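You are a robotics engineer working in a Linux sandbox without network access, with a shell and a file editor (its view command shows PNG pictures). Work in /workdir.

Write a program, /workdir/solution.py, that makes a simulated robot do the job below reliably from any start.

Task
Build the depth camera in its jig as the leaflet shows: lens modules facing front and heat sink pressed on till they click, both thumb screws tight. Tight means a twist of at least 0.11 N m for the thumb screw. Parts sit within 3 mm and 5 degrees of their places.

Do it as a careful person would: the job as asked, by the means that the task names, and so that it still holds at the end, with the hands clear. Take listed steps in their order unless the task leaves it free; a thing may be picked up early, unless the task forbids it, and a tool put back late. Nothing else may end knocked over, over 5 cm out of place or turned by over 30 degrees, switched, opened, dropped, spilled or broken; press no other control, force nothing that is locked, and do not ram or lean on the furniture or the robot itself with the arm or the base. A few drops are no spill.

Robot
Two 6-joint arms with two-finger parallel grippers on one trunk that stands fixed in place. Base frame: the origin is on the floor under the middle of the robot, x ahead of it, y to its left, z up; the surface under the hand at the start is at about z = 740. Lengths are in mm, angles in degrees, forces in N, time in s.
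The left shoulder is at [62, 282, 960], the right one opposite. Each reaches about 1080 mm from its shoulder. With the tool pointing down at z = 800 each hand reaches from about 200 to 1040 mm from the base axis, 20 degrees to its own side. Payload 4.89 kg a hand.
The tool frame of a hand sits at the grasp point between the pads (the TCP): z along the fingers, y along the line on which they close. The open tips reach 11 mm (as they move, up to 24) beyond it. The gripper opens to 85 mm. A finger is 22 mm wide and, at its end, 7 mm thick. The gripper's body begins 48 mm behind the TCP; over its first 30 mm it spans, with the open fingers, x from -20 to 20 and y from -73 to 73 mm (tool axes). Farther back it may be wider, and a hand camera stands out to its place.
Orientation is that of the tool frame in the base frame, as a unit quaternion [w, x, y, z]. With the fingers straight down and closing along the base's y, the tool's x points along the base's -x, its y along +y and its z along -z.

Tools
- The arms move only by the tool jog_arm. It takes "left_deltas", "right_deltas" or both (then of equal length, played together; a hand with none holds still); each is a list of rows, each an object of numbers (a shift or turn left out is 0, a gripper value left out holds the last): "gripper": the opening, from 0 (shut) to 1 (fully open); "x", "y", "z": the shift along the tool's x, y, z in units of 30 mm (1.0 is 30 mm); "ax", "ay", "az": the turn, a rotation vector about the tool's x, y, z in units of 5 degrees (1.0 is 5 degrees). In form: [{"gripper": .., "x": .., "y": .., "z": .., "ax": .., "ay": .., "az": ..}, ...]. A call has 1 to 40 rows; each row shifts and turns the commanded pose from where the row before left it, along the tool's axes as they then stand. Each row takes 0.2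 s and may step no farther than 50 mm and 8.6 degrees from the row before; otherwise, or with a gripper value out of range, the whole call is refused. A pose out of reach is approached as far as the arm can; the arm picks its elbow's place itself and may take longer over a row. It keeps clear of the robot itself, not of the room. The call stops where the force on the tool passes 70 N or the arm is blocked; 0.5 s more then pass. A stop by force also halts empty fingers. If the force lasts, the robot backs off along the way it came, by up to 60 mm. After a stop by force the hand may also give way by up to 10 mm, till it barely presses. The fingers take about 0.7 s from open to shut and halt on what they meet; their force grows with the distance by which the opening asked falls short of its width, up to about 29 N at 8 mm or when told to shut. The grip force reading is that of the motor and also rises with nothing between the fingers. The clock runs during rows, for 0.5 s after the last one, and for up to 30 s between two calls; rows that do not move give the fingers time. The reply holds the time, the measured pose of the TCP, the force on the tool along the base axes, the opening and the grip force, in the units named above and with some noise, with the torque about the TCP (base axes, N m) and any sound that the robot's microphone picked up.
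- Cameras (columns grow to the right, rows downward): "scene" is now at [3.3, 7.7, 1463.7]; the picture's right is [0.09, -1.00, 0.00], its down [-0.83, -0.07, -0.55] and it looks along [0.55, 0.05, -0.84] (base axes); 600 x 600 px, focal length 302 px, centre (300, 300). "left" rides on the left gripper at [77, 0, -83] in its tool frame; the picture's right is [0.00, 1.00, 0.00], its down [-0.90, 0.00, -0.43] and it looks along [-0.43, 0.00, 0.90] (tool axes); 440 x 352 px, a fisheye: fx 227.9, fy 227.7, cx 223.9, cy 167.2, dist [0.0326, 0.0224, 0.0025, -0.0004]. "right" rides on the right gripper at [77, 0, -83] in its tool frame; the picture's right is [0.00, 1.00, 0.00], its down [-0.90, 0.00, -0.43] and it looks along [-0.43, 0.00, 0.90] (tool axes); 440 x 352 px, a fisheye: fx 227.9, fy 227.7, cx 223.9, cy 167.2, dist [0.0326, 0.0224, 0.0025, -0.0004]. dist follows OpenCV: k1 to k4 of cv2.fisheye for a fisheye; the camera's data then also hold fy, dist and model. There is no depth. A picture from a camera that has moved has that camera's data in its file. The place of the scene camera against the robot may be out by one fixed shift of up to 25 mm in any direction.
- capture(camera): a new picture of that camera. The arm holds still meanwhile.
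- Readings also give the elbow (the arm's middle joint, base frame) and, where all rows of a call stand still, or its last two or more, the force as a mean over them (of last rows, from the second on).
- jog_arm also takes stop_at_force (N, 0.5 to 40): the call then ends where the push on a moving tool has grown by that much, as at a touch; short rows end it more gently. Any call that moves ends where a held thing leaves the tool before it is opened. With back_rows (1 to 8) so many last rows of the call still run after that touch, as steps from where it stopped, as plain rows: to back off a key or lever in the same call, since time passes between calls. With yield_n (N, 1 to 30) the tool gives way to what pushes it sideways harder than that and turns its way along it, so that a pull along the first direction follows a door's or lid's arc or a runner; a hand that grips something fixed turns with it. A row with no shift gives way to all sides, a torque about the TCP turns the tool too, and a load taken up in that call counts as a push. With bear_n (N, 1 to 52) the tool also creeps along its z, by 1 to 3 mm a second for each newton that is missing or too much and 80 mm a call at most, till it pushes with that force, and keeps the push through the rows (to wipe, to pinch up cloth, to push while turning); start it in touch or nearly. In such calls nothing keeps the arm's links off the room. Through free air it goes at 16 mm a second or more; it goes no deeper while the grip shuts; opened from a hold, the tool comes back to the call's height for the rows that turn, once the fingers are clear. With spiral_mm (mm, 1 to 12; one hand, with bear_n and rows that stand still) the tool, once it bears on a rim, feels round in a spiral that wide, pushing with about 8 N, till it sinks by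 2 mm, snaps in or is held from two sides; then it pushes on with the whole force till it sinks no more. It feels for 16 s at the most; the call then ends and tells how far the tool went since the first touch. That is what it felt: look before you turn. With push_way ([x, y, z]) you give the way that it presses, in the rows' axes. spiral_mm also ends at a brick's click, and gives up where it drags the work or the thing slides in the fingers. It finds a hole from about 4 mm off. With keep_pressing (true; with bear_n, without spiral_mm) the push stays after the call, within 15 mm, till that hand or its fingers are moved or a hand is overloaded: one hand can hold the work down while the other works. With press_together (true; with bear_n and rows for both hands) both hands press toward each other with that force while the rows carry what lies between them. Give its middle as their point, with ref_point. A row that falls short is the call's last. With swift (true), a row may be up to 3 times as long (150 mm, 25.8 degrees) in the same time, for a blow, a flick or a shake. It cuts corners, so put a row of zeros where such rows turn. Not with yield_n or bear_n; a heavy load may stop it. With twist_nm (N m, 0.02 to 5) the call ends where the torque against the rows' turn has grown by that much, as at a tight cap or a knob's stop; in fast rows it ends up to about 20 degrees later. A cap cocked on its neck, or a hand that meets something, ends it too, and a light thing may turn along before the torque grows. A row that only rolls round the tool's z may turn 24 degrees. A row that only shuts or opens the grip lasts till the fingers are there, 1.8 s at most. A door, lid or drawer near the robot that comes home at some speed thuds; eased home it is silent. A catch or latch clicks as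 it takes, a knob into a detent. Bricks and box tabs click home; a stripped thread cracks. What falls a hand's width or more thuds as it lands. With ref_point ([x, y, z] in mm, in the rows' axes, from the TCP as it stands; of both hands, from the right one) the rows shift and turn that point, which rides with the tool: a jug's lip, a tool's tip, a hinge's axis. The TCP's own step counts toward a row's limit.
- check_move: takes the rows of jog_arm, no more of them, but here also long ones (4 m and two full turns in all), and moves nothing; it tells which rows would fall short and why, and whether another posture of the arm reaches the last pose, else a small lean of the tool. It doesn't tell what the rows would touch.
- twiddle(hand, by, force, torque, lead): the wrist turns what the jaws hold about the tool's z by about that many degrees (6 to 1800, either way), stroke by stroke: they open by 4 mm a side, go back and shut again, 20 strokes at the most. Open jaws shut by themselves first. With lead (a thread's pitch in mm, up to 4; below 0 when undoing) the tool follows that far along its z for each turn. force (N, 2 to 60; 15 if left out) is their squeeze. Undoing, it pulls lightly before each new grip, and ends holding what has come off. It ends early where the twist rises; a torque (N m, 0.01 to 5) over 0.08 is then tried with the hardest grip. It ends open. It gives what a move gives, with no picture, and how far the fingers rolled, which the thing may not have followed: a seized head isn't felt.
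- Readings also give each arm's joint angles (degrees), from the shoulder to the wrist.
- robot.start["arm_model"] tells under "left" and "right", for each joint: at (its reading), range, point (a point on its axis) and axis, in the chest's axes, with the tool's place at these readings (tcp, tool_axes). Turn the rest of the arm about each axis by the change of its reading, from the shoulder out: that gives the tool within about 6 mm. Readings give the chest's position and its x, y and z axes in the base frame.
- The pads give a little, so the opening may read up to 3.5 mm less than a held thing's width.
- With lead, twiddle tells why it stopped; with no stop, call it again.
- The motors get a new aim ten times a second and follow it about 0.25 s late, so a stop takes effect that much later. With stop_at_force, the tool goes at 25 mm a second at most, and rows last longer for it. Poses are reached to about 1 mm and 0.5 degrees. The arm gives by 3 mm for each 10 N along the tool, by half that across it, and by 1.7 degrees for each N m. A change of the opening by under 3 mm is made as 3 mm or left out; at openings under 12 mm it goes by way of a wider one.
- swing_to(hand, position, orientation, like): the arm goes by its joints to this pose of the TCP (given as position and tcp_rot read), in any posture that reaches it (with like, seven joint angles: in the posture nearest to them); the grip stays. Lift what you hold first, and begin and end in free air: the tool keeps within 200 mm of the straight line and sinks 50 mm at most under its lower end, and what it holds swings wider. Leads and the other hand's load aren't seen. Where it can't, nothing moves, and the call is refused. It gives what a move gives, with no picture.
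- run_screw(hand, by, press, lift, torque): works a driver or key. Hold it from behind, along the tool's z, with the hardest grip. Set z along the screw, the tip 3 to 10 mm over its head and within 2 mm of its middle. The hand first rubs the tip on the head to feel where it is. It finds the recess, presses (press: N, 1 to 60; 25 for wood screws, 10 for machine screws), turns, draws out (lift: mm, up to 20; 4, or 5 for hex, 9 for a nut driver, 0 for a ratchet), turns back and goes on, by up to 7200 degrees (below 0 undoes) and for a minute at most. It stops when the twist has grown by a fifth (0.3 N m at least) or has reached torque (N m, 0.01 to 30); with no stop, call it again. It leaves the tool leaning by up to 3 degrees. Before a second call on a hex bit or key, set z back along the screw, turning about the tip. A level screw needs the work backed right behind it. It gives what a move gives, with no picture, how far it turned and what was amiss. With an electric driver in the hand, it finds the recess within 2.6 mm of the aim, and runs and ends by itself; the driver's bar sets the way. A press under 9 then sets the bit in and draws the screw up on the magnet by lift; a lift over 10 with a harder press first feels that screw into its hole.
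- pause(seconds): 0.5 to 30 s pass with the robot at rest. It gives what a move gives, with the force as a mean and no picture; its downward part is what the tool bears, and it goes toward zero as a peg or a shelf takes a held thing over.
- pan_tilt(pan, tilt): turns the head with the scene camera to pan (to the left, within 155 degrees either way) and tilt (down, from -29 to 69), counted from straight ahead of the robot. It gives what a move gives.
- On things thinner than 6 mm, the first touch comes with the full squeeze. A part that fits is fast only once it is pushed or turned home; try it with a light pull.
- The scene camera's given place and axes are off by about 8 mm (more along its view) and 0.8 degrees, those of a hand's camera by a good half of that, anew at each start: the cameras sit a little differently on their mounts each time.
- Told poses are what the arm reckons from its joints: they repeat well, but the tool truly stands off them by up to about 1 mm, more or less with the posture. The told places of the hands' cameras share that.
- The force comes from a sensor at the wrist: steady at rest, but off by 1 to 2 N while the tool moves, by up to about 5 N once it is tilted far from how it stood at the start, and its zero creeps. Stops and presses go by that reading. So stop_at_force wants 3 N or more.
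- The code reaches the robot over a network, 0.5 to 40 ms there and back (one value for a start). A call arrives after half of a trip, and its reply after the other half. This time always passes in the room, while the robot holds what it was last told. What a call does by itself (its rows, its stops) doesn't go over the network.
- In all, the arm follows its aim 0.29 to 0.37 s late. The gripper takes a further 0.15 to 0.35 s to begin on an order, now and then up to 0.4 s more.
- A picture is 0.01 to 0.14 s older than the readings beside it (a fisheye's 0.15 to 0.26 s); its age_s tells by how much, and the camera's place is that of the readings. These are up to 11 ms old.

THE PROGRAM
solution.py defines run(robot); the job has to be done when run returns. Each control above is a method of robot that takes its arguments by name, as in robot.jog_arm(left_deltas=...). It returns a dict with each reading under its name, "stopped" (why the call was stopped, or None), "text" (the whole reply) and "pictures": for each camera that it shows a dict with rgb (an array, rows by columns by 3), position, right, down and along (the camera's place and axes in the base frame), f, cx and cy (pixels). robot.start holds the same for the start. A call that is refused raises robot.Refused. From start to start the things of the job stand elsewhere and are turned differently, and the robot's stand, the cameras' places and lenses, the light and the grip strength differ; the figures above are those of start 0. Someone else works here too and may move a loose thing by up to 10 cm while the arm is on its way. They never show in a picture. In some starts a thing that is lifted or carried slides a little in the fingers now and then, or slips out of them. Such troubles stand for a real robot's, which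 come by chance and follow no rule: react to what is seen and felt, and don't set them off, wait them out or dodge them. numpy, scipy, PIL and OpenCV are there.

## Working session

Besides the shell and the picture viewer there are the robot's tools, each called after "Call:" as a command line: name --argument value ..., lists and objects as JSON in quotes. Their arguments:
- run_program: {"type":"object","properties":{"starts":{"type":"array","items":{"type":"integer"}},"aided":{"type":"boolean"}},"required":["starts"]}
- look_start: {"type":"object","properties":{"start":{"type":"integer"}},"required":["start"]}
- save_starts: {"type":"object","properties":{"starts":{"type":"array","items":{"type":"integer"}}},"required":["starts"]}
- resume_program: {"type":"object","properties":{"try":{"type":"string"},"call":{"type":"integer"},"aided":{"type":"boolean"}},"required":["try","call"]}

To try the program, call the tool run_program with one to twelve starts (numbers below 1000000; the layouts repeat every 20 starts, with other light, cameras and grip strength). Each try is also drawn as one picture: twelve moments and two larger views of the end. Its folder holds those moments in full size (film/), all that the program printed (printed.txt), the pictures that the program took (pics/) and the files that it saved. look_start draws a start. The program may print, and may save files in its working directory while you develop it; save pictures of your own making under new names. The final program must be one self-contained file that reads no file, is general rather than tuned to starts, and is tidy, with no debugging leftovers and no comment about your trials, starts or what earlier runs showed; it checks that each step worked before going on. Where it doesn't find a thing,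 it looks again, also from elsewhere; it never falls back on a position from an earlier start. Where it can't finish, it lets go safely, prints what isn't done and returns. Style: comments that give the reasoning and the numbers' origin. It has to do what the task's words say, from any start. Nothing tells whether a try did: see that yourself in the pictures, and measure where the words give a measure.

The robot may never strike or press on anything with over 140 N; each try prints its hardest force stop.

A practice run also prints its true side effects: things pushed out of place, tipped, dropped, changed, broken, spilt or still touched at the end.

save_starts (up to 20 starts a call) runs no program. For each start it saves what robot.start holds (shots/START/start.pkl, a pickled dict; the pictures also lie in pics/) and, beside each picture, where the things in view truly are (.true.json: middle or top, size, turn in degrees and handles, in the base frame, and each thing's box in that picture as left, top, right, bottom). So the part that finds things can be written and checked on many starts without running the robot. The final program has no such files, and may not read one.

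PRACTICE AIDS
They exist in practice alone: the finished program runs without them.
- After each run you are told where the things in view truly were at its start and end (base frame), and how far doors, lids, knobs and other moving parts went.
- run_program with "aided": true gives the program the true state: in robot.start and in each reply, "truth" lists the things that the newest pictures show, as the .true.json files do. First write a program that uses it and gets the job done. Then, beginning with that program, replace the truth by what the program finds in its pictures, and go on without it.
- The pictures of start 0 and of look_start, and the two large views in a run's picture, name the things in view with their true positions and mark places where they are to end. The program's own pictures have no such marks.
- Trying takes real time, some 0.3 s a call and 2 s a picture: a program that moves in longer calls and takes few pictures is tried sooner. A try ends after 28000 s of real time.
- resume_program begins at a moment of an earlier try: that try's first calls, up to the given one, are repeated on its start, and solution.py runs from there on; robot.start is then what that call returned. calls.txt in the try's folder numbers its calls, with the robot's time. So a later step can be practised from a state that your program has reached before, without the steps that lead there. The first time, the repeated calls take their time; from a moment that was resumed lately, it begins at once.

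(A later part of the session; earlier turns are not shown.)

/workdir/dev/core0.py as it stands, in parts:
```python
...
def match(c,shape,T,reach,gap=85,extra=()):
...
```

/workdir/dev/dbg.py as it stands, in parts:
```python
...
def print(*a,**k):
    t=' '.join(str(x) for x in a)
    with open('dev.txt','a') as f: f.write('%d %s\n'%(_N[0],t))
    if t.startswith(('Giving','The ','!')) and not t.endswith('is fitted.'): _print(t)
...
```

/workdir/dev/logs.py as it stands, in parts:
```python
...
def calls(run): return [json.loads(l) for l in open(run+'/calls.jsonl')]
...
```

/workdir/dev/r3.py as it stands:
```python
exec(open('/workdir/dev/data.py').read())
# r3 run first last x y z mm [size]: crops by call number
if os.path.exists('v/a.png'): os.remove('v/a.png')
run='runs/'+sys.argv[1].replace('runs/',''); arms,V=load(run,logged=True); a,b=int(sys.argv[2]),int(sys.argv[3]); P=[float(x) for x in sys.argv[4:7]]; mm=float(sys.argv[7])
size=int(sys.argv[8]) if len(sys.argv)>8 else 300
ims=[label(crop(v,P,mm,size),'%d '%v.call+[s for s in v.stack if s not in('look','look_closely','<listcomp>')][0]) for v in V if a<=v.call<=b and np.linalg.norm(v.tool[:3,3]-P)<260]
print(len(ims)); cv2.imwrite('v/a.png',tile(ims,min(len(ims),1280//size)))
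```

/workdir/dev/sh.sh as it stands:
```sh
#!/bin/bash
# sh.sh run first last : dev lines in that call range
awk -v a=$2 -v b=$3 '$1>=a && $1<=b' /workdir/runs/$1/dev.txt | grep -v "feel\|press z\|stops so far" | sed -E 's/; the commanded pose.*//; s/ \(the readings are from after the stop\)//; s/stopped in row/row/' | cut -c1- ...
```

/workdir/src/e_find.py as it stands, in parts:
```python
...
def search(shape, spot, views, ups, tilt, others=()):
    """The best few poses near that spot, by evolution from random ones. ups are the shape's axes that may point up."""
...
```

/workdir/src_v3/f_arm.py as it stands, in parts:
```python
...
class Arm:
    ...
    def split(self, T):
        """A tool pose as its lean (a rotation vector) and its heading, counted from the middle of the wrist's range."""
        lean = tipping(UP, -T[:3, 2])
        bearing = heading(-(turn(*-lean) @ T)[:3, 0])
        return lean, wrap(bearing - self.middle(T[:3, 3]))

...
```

```bash
cd /workdir && python3 - <<'E'
import re,glob,ast,numpy as np,collections
D=collections.defaultdict(list)
for f in sorted(glob.glob('runs/01[3-9]_*/dev.txt')+glob.glob('runs/020_*/dev.txt')):
    L=open(f).read().split('\n')
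    for i,l in enumerate(L):
        m=re.match(r'(\d+) in hand (.*?) (\[.*?\]) (\[.*?\]) (-?[\d.]+) paint (\S+)',l)
        if not m: continue
        d=np.array(ast.literal_eval(m[3])); low=next((re.search(r'lowered (\S+)',x)[1] for x in L[i+1:i+5] if 'lowered' in x),None)
        k=m[2].split()[-1]
        if np.linalg.norm(d)>1.1: print(f.split('/')[1],m[1],k,d.round(1),m[5],m[6],'lowered',low)
        elif low: D[k].append((float(m[5]),float(low)))
for k,v in D.items(): v=np.array(v); print(k,len(v),'share',np.percentile(v[:,0],[0,10,50]).round(2),'lowered',np.sort(v[:,1])[[0,len(v)//10,len(v)//2,-len(v)//10]].round(1),np.sort(v[:,1])[-6:])
E
```

```text
016_start43 182 tight [ 1.2 -0.1  0. ] 0.61 0.59 lowered None
016_start45 152 tight [ 1.1 -0.   0. ] 0.79 0.64 lowered 1.50
016_start46 358 tight [-1.2 -0.1 -0. ] 0.54 0.72 lowered -0.17
016_start49 45 tight [ 1.2  0.1 -0. ] 0.49 0.53 lowered 6.08
016_start49 60 tight [ 1.2  0.  -0. ] 0.47 0.52 lowered 6.29
016_start49 84 tight [ 1.3 -0.3 -0. ] 0.49 0.32 lowered None
016_start49 217 tight [1.4 0.  0. ] 0.82 0.49 lowered 4.13
016_start49 222 tight [1.4 0.  0. ] 0.83 0.52 lowered 4.23
016_start49 227 tight [1.4 0.  0. ] 0.83 0.50 lowered 2.64
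016_start49 232 tight [1.4 0.  0. ] 0.84 0.48 lowered 4.23
016_start49 237 tight [1.4 0.  0. ] 0.82 0.51 lowered 4.53
016_start49 242 tight [1.4 0.1 0. ] 0.82 0.51 lowered 2.83
016_start49 247 tight [1.4 0.1 0. ] 0.83 0.48 lowered 4.53
016_start49 252 tight [1.4 0.  0. ] 0.81 0.49 lowered 4.33
016_start49 257 tight [1.4 0.  0. ] 0.82 0.50 lowered 2.62
016_start49 262 tight [ 1.4 -0.   0. ] 0.81 0.47 lowered 4.63
016_start49 267 tight [1.5 0.  0. ] 0.82 0.50 lowered 4.73
016_start49 272 tight [1.5 0.1 0. ] 0.83 0.50 lowered 2.83
016_start49 277 tight [1.4 0.  0. ] 0.84 0.51 lowered 4.53
016_start49 282 tight [1.4 0.1 0. ] 0.74 0.78 lowered None
020_start52 224 module [ 1.8 -0.2  1.8] 0.55 -0.05 lowered None
020_start52 603 cover [ 0.5 -0.   4.2] 0.60 0.82 lowered 0.45
020_start52 633 screw [ 1.3 -0.   0.8] 0.44 0.45 lowered 1.77
020_start53 413 screw [ 1.3 -0.1  0.8] 0.52 0.43 lowered -0.11
020_start53 485 screw [ 1.6 -0.1  1. ] 0.48 0.55 lowered -0.31
020_start54 522 cover [-0.2 -0.   3.1] 0.67 0.77 lowered 2.06
020_start54 527 cover [-0.2 -0.   3.1] 0.67 0.77 lowered 3.56
020_start54 532 cover [-0.2 -0.   3.1] 0.68 0.77 lowered 4.22
020_start54 537 cover [-0.2 -0.   3.1] 0.68 0.77 lowered 2.15
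020_start54 542 cover [-0.3 -0.   4. ] 0.66 0.76 lowered 0.26
020_start55 260 sink [-1.6  0.   0.7] 0.26 0.91 lowered None
020_start55 659 screw [ 0.1 -0.   1.6] 0.47 0.66 lowered 0.28
020_start59 476 screw [1.5 0.2 0.9] 0.45 0.41 lowered -0.19
020_start60 68 board [0.  0.  3.8] 0.64 0.56 lowered 0.75
020_start60 791 screw [2.6 0.2 1.5] 0.28 0.59 lowered 2.39
020_start61 512 screw [1.3 0.  0.8] 0.42 0.52 lowered -0.45
020_start62 393 screw [-0.2 -0.   4.4] 0.43 0.68 lowered 0.43
020_start63 303 plate [-0.   0.6  9. ] 0.55 0.79 lowered 21.30
020_start63 668 screw [ 0.2 -0.1  1.7] 0.42 0.75 lowered None
020_start63 672 screw [0.  0.  1.6] 0.33 0.62 lowered None
tight 241 share [0.3  0.47 0.59] lowered [-1.5 -0.2  4.8 33.2] [33.55 33.64 33.65 33.74 33.84 33.84]
plate 20 share [0.47 0.66 0.72] lowered [-1.  -0.3 29.  29.9] [29.47 29.53 29.66 29.77 29.86 31.06]
board 11 share [0.67 0.72 0.75] lowered [0.2 0.2 0.3 0.5] [0.32 0.39 0.41 0.42 0.46 0.58]
module 43 share [0.48 0.52 0.73] lowered [-1.5 -0.4  0.   0.3] [0.29 0.33 0.43 1.4  1.85 2.  ]
sink 19 share [0.66 0.75 0.8 ] lowered [-4.2 -4.2 -2.6  0.3] [-0.19 -0.02  0.03  0.19  0.28  0.46]
screw 14 share [0.38 0.42 0.52] lowered [-0.4 -0.4  0.1  1.7] [0.21 0.25 0.7  1.02 1.72 1.86]
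cover 9 share [0.62 0.64 0.65] lowered [-0.  -0.   0.3  0.6] [0.11 0.26 0.37 0.42 0.53 0.57]
```

```bash
cd /workdir && dev/sh.sh 020_start54 512 556 150 | grep -v sightings; echo; grep "^52[2-9] *feel\|^53[0-2] *feel" runs/020_start54/dev.txt | head -5; dev/sh.sh 020_start52 130 345 170 | grep -v "sightings\|^... base\|hover\|in hand\|gripped\|confirm"
```

```text
514 make_out cover [482. -32. 752.] -> [482.95, -32.73, 750.04] [-0.6, -2.88, 56.08] tilt 3 sure 0.83
515 plan cover cost 7 open 29.5 seat pick [483.33, -34.22, 777.02] [-170.66, 52.02, -3.68] lean 3 roll 117 end [642.99, 29.51, 816.96] [0.02, -180.0, 
517 hover cover [0.06, 0.16, 0.01] [-0.0, 0.0, -0.01] share 0.86 paint 0.82
519 gripped 16.0 39.6 [-0.61 -0.48  0.06] missed [ 0.04 -0.17 -0.04]
522 in hand cover [-0.21, -0.02, 3.1] [0.03, -0.62, 0.08] 0.67 paint 0.77 gap 16.0
522 base [-0.04, -0.01, 0.0] [-0.0, 0.0, 0.11] 0.82
524 lowered 2.06 aside [0.0, 0.0, 0.0] [0.0, 0.0, 0.0] dxy [ 0.14 -0.35] F [0.9 0.2 1.4] [0.05, -0.07, 0.02]
527 in hand cover [-0.2, -0.02, 3.1] [-0.0, -0.6, 0.07] 0.67 paint 0.77 gap 16.0
527 base [0.07, -0.13, 0.0] [-0.0, 0.0, 0.14] 0.83
529 lowered 3.56 aside [1.3, 0.0, 0.0] [0.0, 0.0, 0.0] dxy [-0.04 -0.56] F [0.4 0.2 2.9] [-0.04, -0.04, 0.02]
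532 in hand cover [-0.2, -0.01, 3.14] [0.01, -0.54, 0.05] 0.68 paint 0.77 gap 16.0
532 base [-0.23, 0.04, 0.0] [-0.0, 0.0, 0.01] 0.79
534 lowered 4.22 aside [-1.3, 0.0, 0.0] [0.0, 0.0, 0.0] dxy [0.11 0.25] F [ 0.5 -0.   2.4] [0.14, -0.13, 0.0]
537 in hand cover [-0.18, -0.03, 3.11] [-0.0, -0.57, 0.08] 0.68 paint 0.77 gap 16.0
537 base [-0.23, 0.31, 0.0] [-0.0, 0.0, 0.03] 0.82
539 lowered 2.15 aside [0.65, 1.13, 0.0] [0.0, 0.0, 0.0] dxy [-0.21  0.18] F [-0.1 -0.   2. ] [0.06, -0.2, -0.02]
542 in hand cover [-0.27, -0.04, 4.0] [-0.01, 0.31, 0.14] 0.66 paint 0.76 gap 16.0
542 base [-0.13, 0.15, 0.0] [-0.0, 0.0, 0.08] 0.80
544 lowered 0.26 aside [-0.65, -1.13, 0.0] [0.0, 0.0, 0.0] dxy [ 0.24 -0.33] F [0.2 0.5 1.2] [0.01, -0.14, 0.0]
555 confirm cover [-0.11, -0.71, 0.05] [-0.15, -0.14, 0.23] beside 0.7 above 0.0 turned 0.3 share 0.80 paint 0.87
555 The cover is fitted.

136 The red lens module is fitted.
145 make_out yellow lens module [680. 329. 754.] -> [680.37, 328.53, 745.0] [0.0, -0.0, -151.79] tilt 0 sure 0.00
158 make_out yellow lens module [680. 329. 755.] -> [680.57, 328.21, 745.0] [0.01, -0.0, -152.46] tilt 0 sure 0.71
158 make_out blue lens module [653. 288. 756.] -> [651.74, 285.11, 745.0] [0.0, 0.0, -108.23] tilt 0 sure 0.68
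159 plan yellow lens module cost 6 open 35.6 seat pick [679.28, 330.69, 775.26] [-42.84, 174.82, -0.0] lean 0 roll 23 end [708.85, -22.48, 790.53] [127.9, -126.65, -0.0] 
168 The yellow lens module: DROP row 1.
181 make_out yellow lens module [680. 332. 749.] -> [679.89, 328.82, 745.0] [0.0, 0.0, -152.0] tilt 0 sure 0.00
194 make_out yellow lens module [679. 331. 753.] -> [679.85, 328.83, 745.0] [0.01, 0.01, -152.61] tilt 0 sure 0.72
194 make_out blue lens module [649. 286. 755.] -> [651.79, 285.21, 745.0] [-0.0, -0.0, -108.39] tilt 0 sure 0.67
195 plan yellow lens module cost 6 open 35.6 seat pick [678.56, 331.31, 775.26] [-42.61, 174.88, 0.01] lean 0 roll 23 end [708.85, -22.48, 790.53] [127.9, -126.65, -0.0] 
203 The yellow lens module: the left arm stopped: row 13 (left hand): the held thing left the tool
216 make_out yellow lens module [734.  97. 748.] -> [744.54, 93.57, 749.0] [-15.66, -89.01, -15.66] tilt 90 sure 0.62
217 plan yellow lens module cost 67 open 35.6 rest pick [718.07, 100.21, 766.15] [23.45, 133.32, -9.72] lean 45 roll -5 end [628.16, 196.29, 772.16] [-100.84, -100.84, -4
237 make_out yellow lens module [629. 213. 753.] -> [631.52, 202.93, 754.0] [-69.18, -69.35, -69.18] tilt 90 sure 0.00
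250 make_out yellow lens module [632. 213. 751.] -> [631.14, 202.92, 754.0] [-69.73, -68.99, -69.73] tilt 90 sure 0.58
251 plan yellow lens module cost 70 open 35.6 rest pick [628.63, 230.09, 771.15] [101.44, 100.38, -42.02] lean 45 roll -85 end [628.16, 196.29, 772.16] [-100.84, -100.84,
271 make_out yellow lens module [628. 213. 755.] -> [630.96, 213.91, 745.0] [0.0, 0.0, -89.98] tilt 0 sure 0.00
284 make_out yellow lens module [632. 214. 751.] -> [630.79, 213.79, 745.0] [0.0, 0.0, -90.14] tilt 0 sure 0.00
297 make_out yellow lens module [630. 213. 752.] -> [631.16, 213.82, 745.0] [0.01, 0.0, -90.34] tilt 0 sure 0.73
298 plan yellow lens module cost 6 open 35.6 seat pick [628.36, 213.83, 775.26] [-127.66, -126.9, -0.01] lean 0 roll -83 end [708.85, -22.48, 790.53] [-126.65, -127.9, 0.
307 lowered 1.85 aside [0.0, 0.0, 0.0] [0.0, 0.0, 0.0] dxy [0.   0.09] F [-0.2  0.   0.6] [-0.03, -0.07, 0.02]
319 lowered -0.37 aside [1.3, 0.0, 0.0] [0.0, 0.0, 0.0] dxy [0.42 0.53] F [0.4 0.5 1.3] [-0.08, 0.06, 0.01]
331 lowered -0.14 aside [-1.3, 0.0, 0.0] [0.0, 0.0, 0.0] dxy [-0.1   0.31] F [0.4 0.6 0.5] [-0.1, 0.02, 0.05]
342 lowered 1.40 aside [0.65, 1.13, 0.0] [0.0, 0.0, 0.0] dxy [0.19 0.5 ] F [-0.  -0.1  0.4] [0.0, -0.05, 0.05]
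```

```bash
cd /workdir && dev/sh.sh 020_start52 342 600 170 | grep -v "sightings\|^... base\|in hand\|gripped" | head -42; python3 - <<'E'
import json
last=None
for n,l in enumerate(open('/workdir/runs/020_start52/calls.jsonl')):
    c=json.loads(l)
    if not 200<n<480: continue
    k=[(tuple(round(x) for x in t['centre']),round(t['yaw']),round(t['tilt'])) for t in c.get('truth',[]) or [] if t['name']=='lens module' and abs(t['centre'][1]-285)>5 and abs(t['centre'][1]-10)>4 and t['centre'][2]<760]
    if k and k!=last: print(n+1,k); last=k
E
python3 dev/r3.py 020_start52 228 297 631 213 754 25 180
```

```text
342 lowered 1.40 aside [0.65, 1.13, 0.0] [0.0, 0.0, 0.0] dxy [0.19 0.5 ] F [-0.  -0.1  0.4] [0.0, -0.05, 0.05]
353 lowered -0.42 aside [-0.65, -1.13, 0.0] [0.0, 0.0, 0.0] dxy [0.02 0.12] F [-0.   0.6  0.9] [-0.07, -0.03, 0.02]
364 lowered -1.54 aside [-0.65, 1.13, 0.0] [0.0, 0.0, 0.0] dxy [-0.23  0.07] F [ 0.2 -0.2  0.5] [0.0, -0.03, 0.0]
375 lowered -0.84 aside [0.65, -1.13, 0.0] [0.0, 0.0, 0.0] dxy [ 0.21 -0.16] F [-0.  -0.1  1.6] [-0.03, 0.0, 0.01]
389 The yellow lens module: it does not go into its seat.
398 make_out yellow lens module [629. 213. 756.] -> [630.65, 215.33, 745.0] [-0.01, -0.01, -90.29] tilt 0 sure 0.00
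411 make_out yellow lens module [633. 216. 752.] -> [630.71, 215.29, 745.0] [0.0, -0.0, -90.11] tilt 0 sure 0.74
412 plan yellow lens module cost 6 open 35.6 seat pick [627.91, 215.3, 775.26] [127.4, 127.15, 0.0] lean 0 roll -83 end [708.85, -22.48, 790.53] [-126.65, -127.9, 0.0] le
414 hover yellow lens module [0.06, 0.3, 0.0] [0.0, -0.0, -0.34] share 0.77 paint 0.27
421 lowered -0.04 aside [0.0, 0.0, 0.0] [0.0, 0.0, 0.0] dxy [ 0.3  -0.02] F [-0.1  0.1  0.7] [-0.06, -0.04, 0.02]
425    >> 750.6 heard: snap
437 confirm yellow lens module [-0.08, 0.28, 0.58] [0.76, -0.6, -0.85] beside 0.3 above 0.5 turned 1.3 share 0.59 paint 0.34
437 The yellow lens module is fitted.
446 make_out blue lens module [649. 286. 754.] -> [651.84, 285.16, 745.0] [0.0, -0.0, -108.21] tilt 0 sure 0.68
447 plan blue lens module cost 7 open 35.6 seat pick [649.18, 286.04, 775.25] [145.81, 105.53, 0.01] lean 0 roll -108 end [709.3, -51.13, 790.53] [-127.29, -127.27, 0.0] 
449 hover blue lens module [0.33, 0.11, -0.0] [0.0, -0.0, -0.2] share 0.85 paint 0.80
456 lowered 0.05 aside [0.0, 0.0, 0.0] [0.0, 0.0, 0.0] dxy [-0.34  0.14] F [-0.2  0.2  1.2] [-0.09, -0.03, 0.02]
460    >> 805.3 heard: snap
472 confirm blue lens module [0.14, 0.63, -0.04] [0.99, 0.09, -0.28] beside 0.5 above -0.1 turned 1.0 share 0.53 paint 0.77
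472 The blue lens module is fitted.
481 make_out heat sink [766. 316. 751.] -> [767.07, 315.84, 745.0] [-0.0, 0.0, -108.23] tilt 0 sure 0.76
482 plan heat sink cost 2 open 50 seat pick [767.07, 315.84, 775.13] [-28.51, -177.72, 0.0] lean 0 roll -21 end [765.98, -20.98, 791.07] [-0.46, -180.0, -0.0] lean 0 roll
484 hover heat sink [0.09, 0.22, 0.0] [0.0, 0.0, -0.29] share 0.76 paint 0.82
488 The heat sink: the fingers shut to 0.0 mm, not to 36.
497 make_out heat sink [767. 316. 754.] -> [772.25, 311.73, 764.94] [-92.63, -63.58, -121.23] tilt 85 sure 0.00
510 make_out heat sink [680. 452. 750.] -> [676.54, 469.04, 745.3] [114.09, -4.74, 2.8] tilt 114 sure 0.14
519 make_out heat sink [889. 284. 750.] -> [899.4, 284.84, 738.08] [-0.0, 0.0, 41.8] tilt 0 sure 0.12
528 make_out heat sink [689. 308. 753.] -> [685.98, 309.97, 745.0] [-0.0, -0.0, -112.78] tilt 0 sure 0.66
529 plan heat sink cost 2 open 50 seat pick [685.98, 309.97, 775.12] [-35.54, -176.46, 0.0] lean 0 roll -25 end [765.98, -20.98, 791.07] [-0.46, -180.0, -0.0] lean 0 roll
531 hover heat sink [-0.09, 0.12, -0.0] [0.0, -0.0, 0.18] share 0.80 paint 0.82
538 lowered 0.28 aside [0.0, 0.0, 0.0] [0.0, 0.0, 0.0] dxy [0.72 0.13] F [0.1 0.3 0.8] [-0.07, -0.02, 0.03]
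541    >> 914.7 heard: snap
553 confirm heat sink [-0.03, 0.16, -0.16] [0.08, -0.27, -0.18] beside 0.2 above -0.2 turned 0.3 share 0.86 paint 0.58
553 The heat sink is fitted.
563 make_out face plate [ 552. -217.  767.] -> [554.13, -214.88, 760.3] [0.0, -0.01, -85.9] tilt 0 sure 0.69
563 make_out cover [ 688. -209.  756.] -> [688.63, -208.13, 752.0] [-0.0, -0.0, 121.46] tilt 0 sure 0.85
564 plan face plate cost 6 open 18 seat pick [554.13, -214.88, 793.7] [-131.75, 122.64, -0.01] lean 0 roll 86 end [689.62, -21.6, 803.09] [127.51, -127.05, 0.0] lean 0 ro
566 hover face plate [-0.46, 0.22, 0.0] [-0.0, 0.0, 0.15] share 0.65 paint 0.86
573 lowered 29.47 aside [0.0, 0.0, 0.0] [0.0, 0.0, 0.0] dxy [-0.29  0.17] F [ 0.2 -0.   1.4] [0.06, -0.11, 0.02]
575 lowered -0.73 aside [0.0, 0.0, 0.0] [0.0, 0.0, 0.0] dxy [-0.19 -0.83] F [ 0.4 -0.3  1.4] [0.14, -0.08, 0.02]
586 confirm face plate [0.16, 0.43, 0.22] [0.08, 0.13, 0.26] beside 0.5 above 0.2 turned 0.3 share 0.63 paint 0.49
586 The face plate is fitted.
202 [((733, 96, 749), 159, 180)]
222 [((733, 96, 759), 159, 180)]
226 [((628, 214, 754), -97, 88)]
227 [((628, 214, 754), -146, 90)]
255 [((628, 214, 754), -12, 90)]
260 [((628, 215, 755), -90, 0)]
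261 [((628, 215, 754), -90, 0)]
387 [((628, 215, 756), -90, 11)]
388 [((628, 217, 754), -90, 0)]
416 [((628, 217, 755), -90, 0)]
22
```

View /workdir/v/a.png

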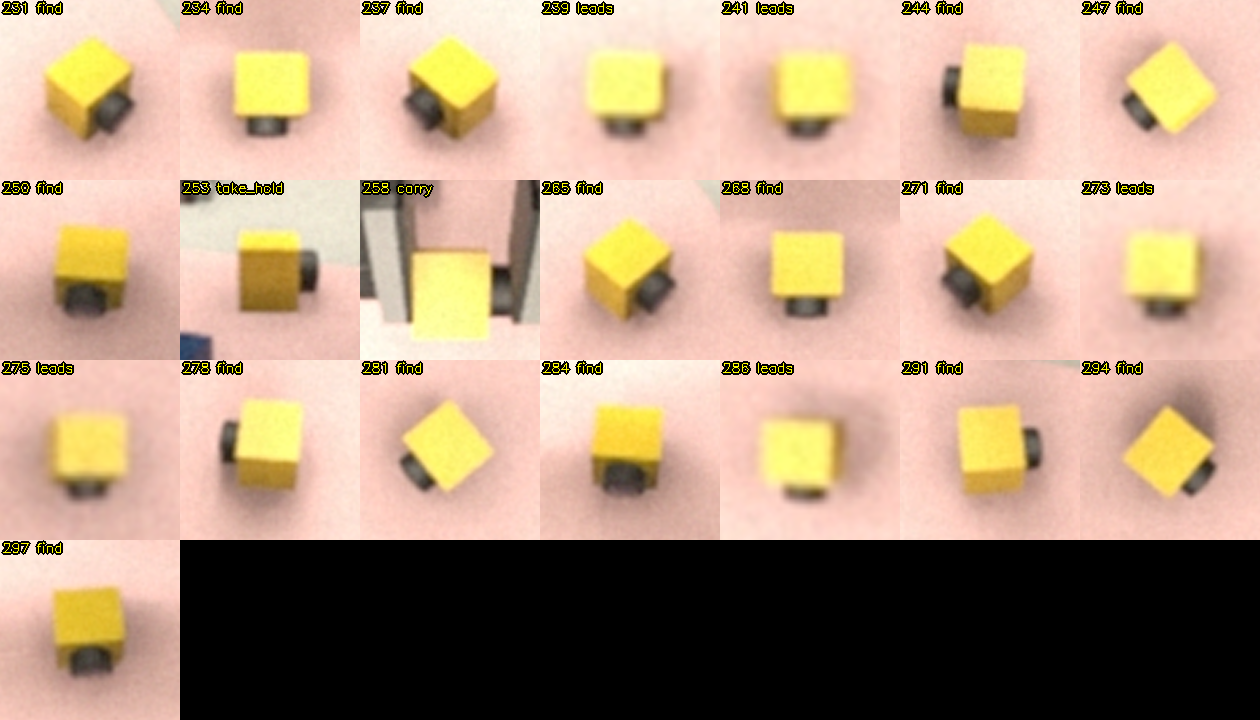

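```bash
cd /workdir && awk '$1>=300 && $1<=345' runs/020_start52/dev.txt | cut -c1-150 | head -40;  awk '$1>=414 && $1<=426' runs/020_start52/dev.txt | cut -c1-150
```

```text
300 hover yellow lens module [0.25, -0.42, 0.0] [0.0, -0.0, -0.02] share 0.79 paint 0.41
302 gripped 21.6 41.6 [-0.11  0.18  0.23] missed [ 0.4  -0.14 -0.07]
305 in hand yellow lens module [0.07, -0.14, -0.12] [-0.02, 0.51, -0.01] 0.71 paint 0.41 gap 21.6
305 base [-1.4, 0.6, 0.0] [0.0, -0.0, -0.32] 0.64
307 lowered 1.85 aside [0.0, 0.0, 0.0] [0.0, 0.0, 0.0] dxy [0.   0.09] F [-0.2  0.   0.6] [-0.03, -0.07, 0.02]
307    press z 793.19 F [-0.2  0.   0.6]
308    press z 793.19 F [-1.3  0.7  6.3]
309    press z 793.09 F [-2.7  1.5 12. ]
310    press z 793.09 F [-4.   2.  17.8]
311    press z 792.99 F [-5.7  2.5 23.2]
312    press z 791.19 F [-6.3  1.3 25.8]
313    press z 790.89 F [-7.6  1.4 28.8]
317 in hand yellow lens module [0.03, -0.14, -0.01] [-0.03, 0.0, 0.0] 0.51 paint 0.69 gap 21.6
317 base [-0.9, 0.46, 0.01] [0.0, 0.0, -0.3] 0.62
319 lowered -0.37 aside [1.3, 0.0, 0.0] [0.0, 0.0, 0.0] dxy [0.42 0.53] F [0.4 0.5 1.3] [-0.08, 0.06, 0.01]
319    press z 791.09 F [0.4 0.5 1.3]
320    press z 790.29 F [-1.   1.1  4.9]
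321    press z 790.09 F [-2.2  1.8  9.7]
322    press z 789.89 F [-2.   2.7 15.2]
323    press z 789.79 F [-3.6  3.6 21.5]
324    press z 789.79 F [-5.2  4.6 27.4]
325    press z 789.79 F [-5.6  5.4 28.9]
329 in hand yellow lens module [0.15, -0.16, 0.07] [-0.06, 0.08, 0.04] 0.52 paint 0.66 gap 21.6
329 base [-0.85, 0.86, 0.0] [0.0, -0.0, -0.41] 0.62
331 lowered -0.14 aside [-1.3, 0.0, 0.0] [0.0, 0.0, 0.0] dxy [-0.1   0.31] F [0.4 0.6 0.5] [-0.1, 0.02, 0.05]
331    press z 791.39 F [0.4 0.6 0.5]
332    press z 791.29 F [-1.2  1.2  6.1]
333    press z 791.19 F [-2.5  1.9 11.7]
334    press z 791.19 F [-4.5  2.4 17.8]
335    press z 791.09 F [-6.3  3.3 23.8]
336    press z 790.49 F [-7.4  3.7 28.7]
340 in hand yellow lens module [0.24, -0.17, 0.12] [-0.05, 0.13, 0.04] 0.48 paint 0.68 gap 21.6
340 base [-0.68, 0.74, 0.01] [0.0, 0.0, -0.62] 0.64
342 lowered 1.40 aside [0.65, 1.13, 0.0] [0.0, 0.0, 0.0] dxy [0.19 0.5 ] F [-0.  -0.1  0.4] [0.0, -0.05, 0.05]
342    press z 792.99 F [-0.  -0.1  0.4]
343    press z 792.89 F [-1.4  1.   6.2]
344    press z 792.79 F [-3.  2. 12.]
345    press z 792.79 F [-4.6  2.9 18.1]
414 hover yellow lens module [0.06, 0.3, 0.0] [0.0, -0.0, -0.34] share 0.77 paint 0.27
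416 gripped 21.6 41.6 [ 0.06 -0.2   0.23] missed [-0.43  0.13 -0.37]
419 in hand yellow lens module [0.11, -0.14, -0.04] [-0.04, 0.25, 0.02] 0.61 paint 0.36 gap 21.6
419 base [-0.96, 0.29, -0.0] [0.0, 0.0, -0.82] 0.62
421 lowered -0.04 aside [0.0, 0.0, 0.0] [0.0, 0.0, 0.0] dxy [ 0.3  -0.02] F [-0.1  0.1  0.7] [-0.06, -0.04, 0.02]
421    press z 791.09 F [-0.1  0.1  0.7]
422    press z 790.99 F [-1.3  0.9  6. ]
423    press z 790.89 F [-3.   1.8 12.2]
424    press z 790.69 F [-2.   2.4 17.1]
425    >> 750.6 heard: snap
425    press z 789.69 F [-5.8  3.3 21.6]
```

```bash
cd /workdir && n=$(grep "12.9" runs/020_start59/dev.txt | grep "shut" | cut -d' ' -f1); dev/sh.sh 020_start59 $((n-20)) $((n+20)) 170 | grep -v sightings; echo; dev/sh.sh 020_start63 294 325 150 | grep -v sightings; python3 - <<'E'
import re,glob,collections,numpy as np
D=collections.defaultdict(list)
for f in glob.glob('runs/01[3-9]_*/dev.txt')+glob.glob('runs/020_*/dev.txt'):
    for l in open(f):
        m=re.match(r'\d+ hover (.*?) \[.* share (\S+) paint (\S+)',l)
        if m: D[m[1].replace('left ','').replace('right ','')].append((float(m[2]),float(m[3])))
for k,v in D.items(): v=np.array(v); print(k,len(v),'share',np.sort(v[:,0])[:5],'paint',np.sort(v[:,1])[:7],np.median(v[:,1]))
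E
```

```text
386 confirm cover [0.85, -0.35, 0.29] [-0.05, -0.38, 0.02] beside 0.9 above 0.3 turned 0.4 share 0.80 paint 0.84
386 The cover is fitted.
395 make_out left thumb screw [ 637. -364.  755.] -> [633.29, -365.35, 754.0] [-4.88, 89.9, 4.88] tilt 90 sure 0.53
396 plan left thumb screw cost 162 open 31.6 seat pick [652.38, -363.27, 775.14] [8.14, -149.81, 2.18] lean 30 roll 14 end [621.56, -36.2, 813.4] [-16.12, 119.15, 9.3] le
398 hover left thumb screw [-0.0, 0.15, 0.29] [-0.09, 0.0, 0.0] share 0.66 paint 0.65
400 gripped 12.9 0.1 [ 0.7   0.13 -0.05] missed [-0.14  0.53 -0.18]
402 The left thumb screw: the fingers shut to 12.9 mm, not to 17.6.
411 make_out left thumb screw [ 636. -365.  754.] -> [643.38, -365.59, 754.0] [-103.45, 38.66, 103.47] tilt 90 sure 0.00

295 make_out face plate [465. -94. 758.] -> [464.34, -89.0, 765.68] [0.0, -0.01, -87.67] tilt 0 sure 0.67
295 make_out cover [ 510. -225.  754.] -> [509.48, -224.96, 752.01] [-0.0, 0.01, -51.58] tilt 0 sure 0.60
296 plan face plate cost 5 open 18 seat pick [464.34, -88.99, 799.07] [-129.84, 124.67, -0.01] lean 0 roll 68 end [489.0, -19.57, 803.09] [127.26, -12
298 hover face plate [-0.12, -0.73, 0.0] [0.0, -0.0, 0.06] share 0.78 paint 0.89
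300 gripped 3.8 22.5 [ 0.08  0.13 -0.01] missed [-0.21  0.48 -0.11]
303 in hand face plate [-0.0, 0.65, 8.97] [-0.39, 0.03, 0.14] 0.55 paint 0.79 gap 3.8
303 base [0.42, 0.26, 0.01] [0.0, 0.0, -0.12] 0.80
304 lowered 21.30 aside [0.0, 0.0, 0.0] [0.0, 0.0, 0.0] dxy [0.19 0.2 ] F [-0.3 -0.   0.6] [-0.01, -0.04, -0.01]
314 lowered -3.20 aside [0.0, 0.0, 0.0] [0.0, 0.0, 0.0] dxy [ 0.49 -0.5 ] F [0.  0.1 0.1] [-0.05, 0.03, 0.0]
325 confirm face plate [0.52, -0.06, 0.76] [0.33, -0.28, -0.34] beside 0.5 above 0.8 turned 0.5 share 0.62 paint 0.52
325 The face plate is fitted.
circuit board 32 share [0.7  0.71 0.73 0.73 0.74] paint [0.48 0.49 0.52 0.53 0.53 0.54 0.55] 0.605
red lens module 36 share [0.   0.03 0.65 0.66 0.66] paint [-0.95 -0.95  0.47  0.66  0.69  0.8   0.81] 0.91
yellow lens module 39 share [0.62 0.76 0.76 0.77 0.79] paint [0.27 0.41 0.45 0.52 0.52 0.55 0.66] 0.79
blue lens module 42 share [0.72 0.78 0.8  0.81 0.83] paint [-0.01  0.03  0.47  0.55  0.66  0.7   0.78] 0.82
heat sink 33 share [0.03 0.27 0.33 0.33 0.33] paint [-0.42 -0.21 -0.19 -0.18  0.01  0.04  0.15] 0.32
face plate 47 share [0.52 0.61 0.65 0.65 0.66] paint [0.49 0.55 0.81 0.81 0.84 0.84 0.84] 0.9
cover 27 share [0.72 0.72 0.73 0.76 0.77] paint [0.78 0.8  0.8  0.81 0.81 0.82 0.82] 0.86
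thumb screw 92 share [0.52 0.53 0.55 0.56 0.56] paint [0.25 0.59 0.6  0.62 0.63 0.64 0.64] 0.77
```

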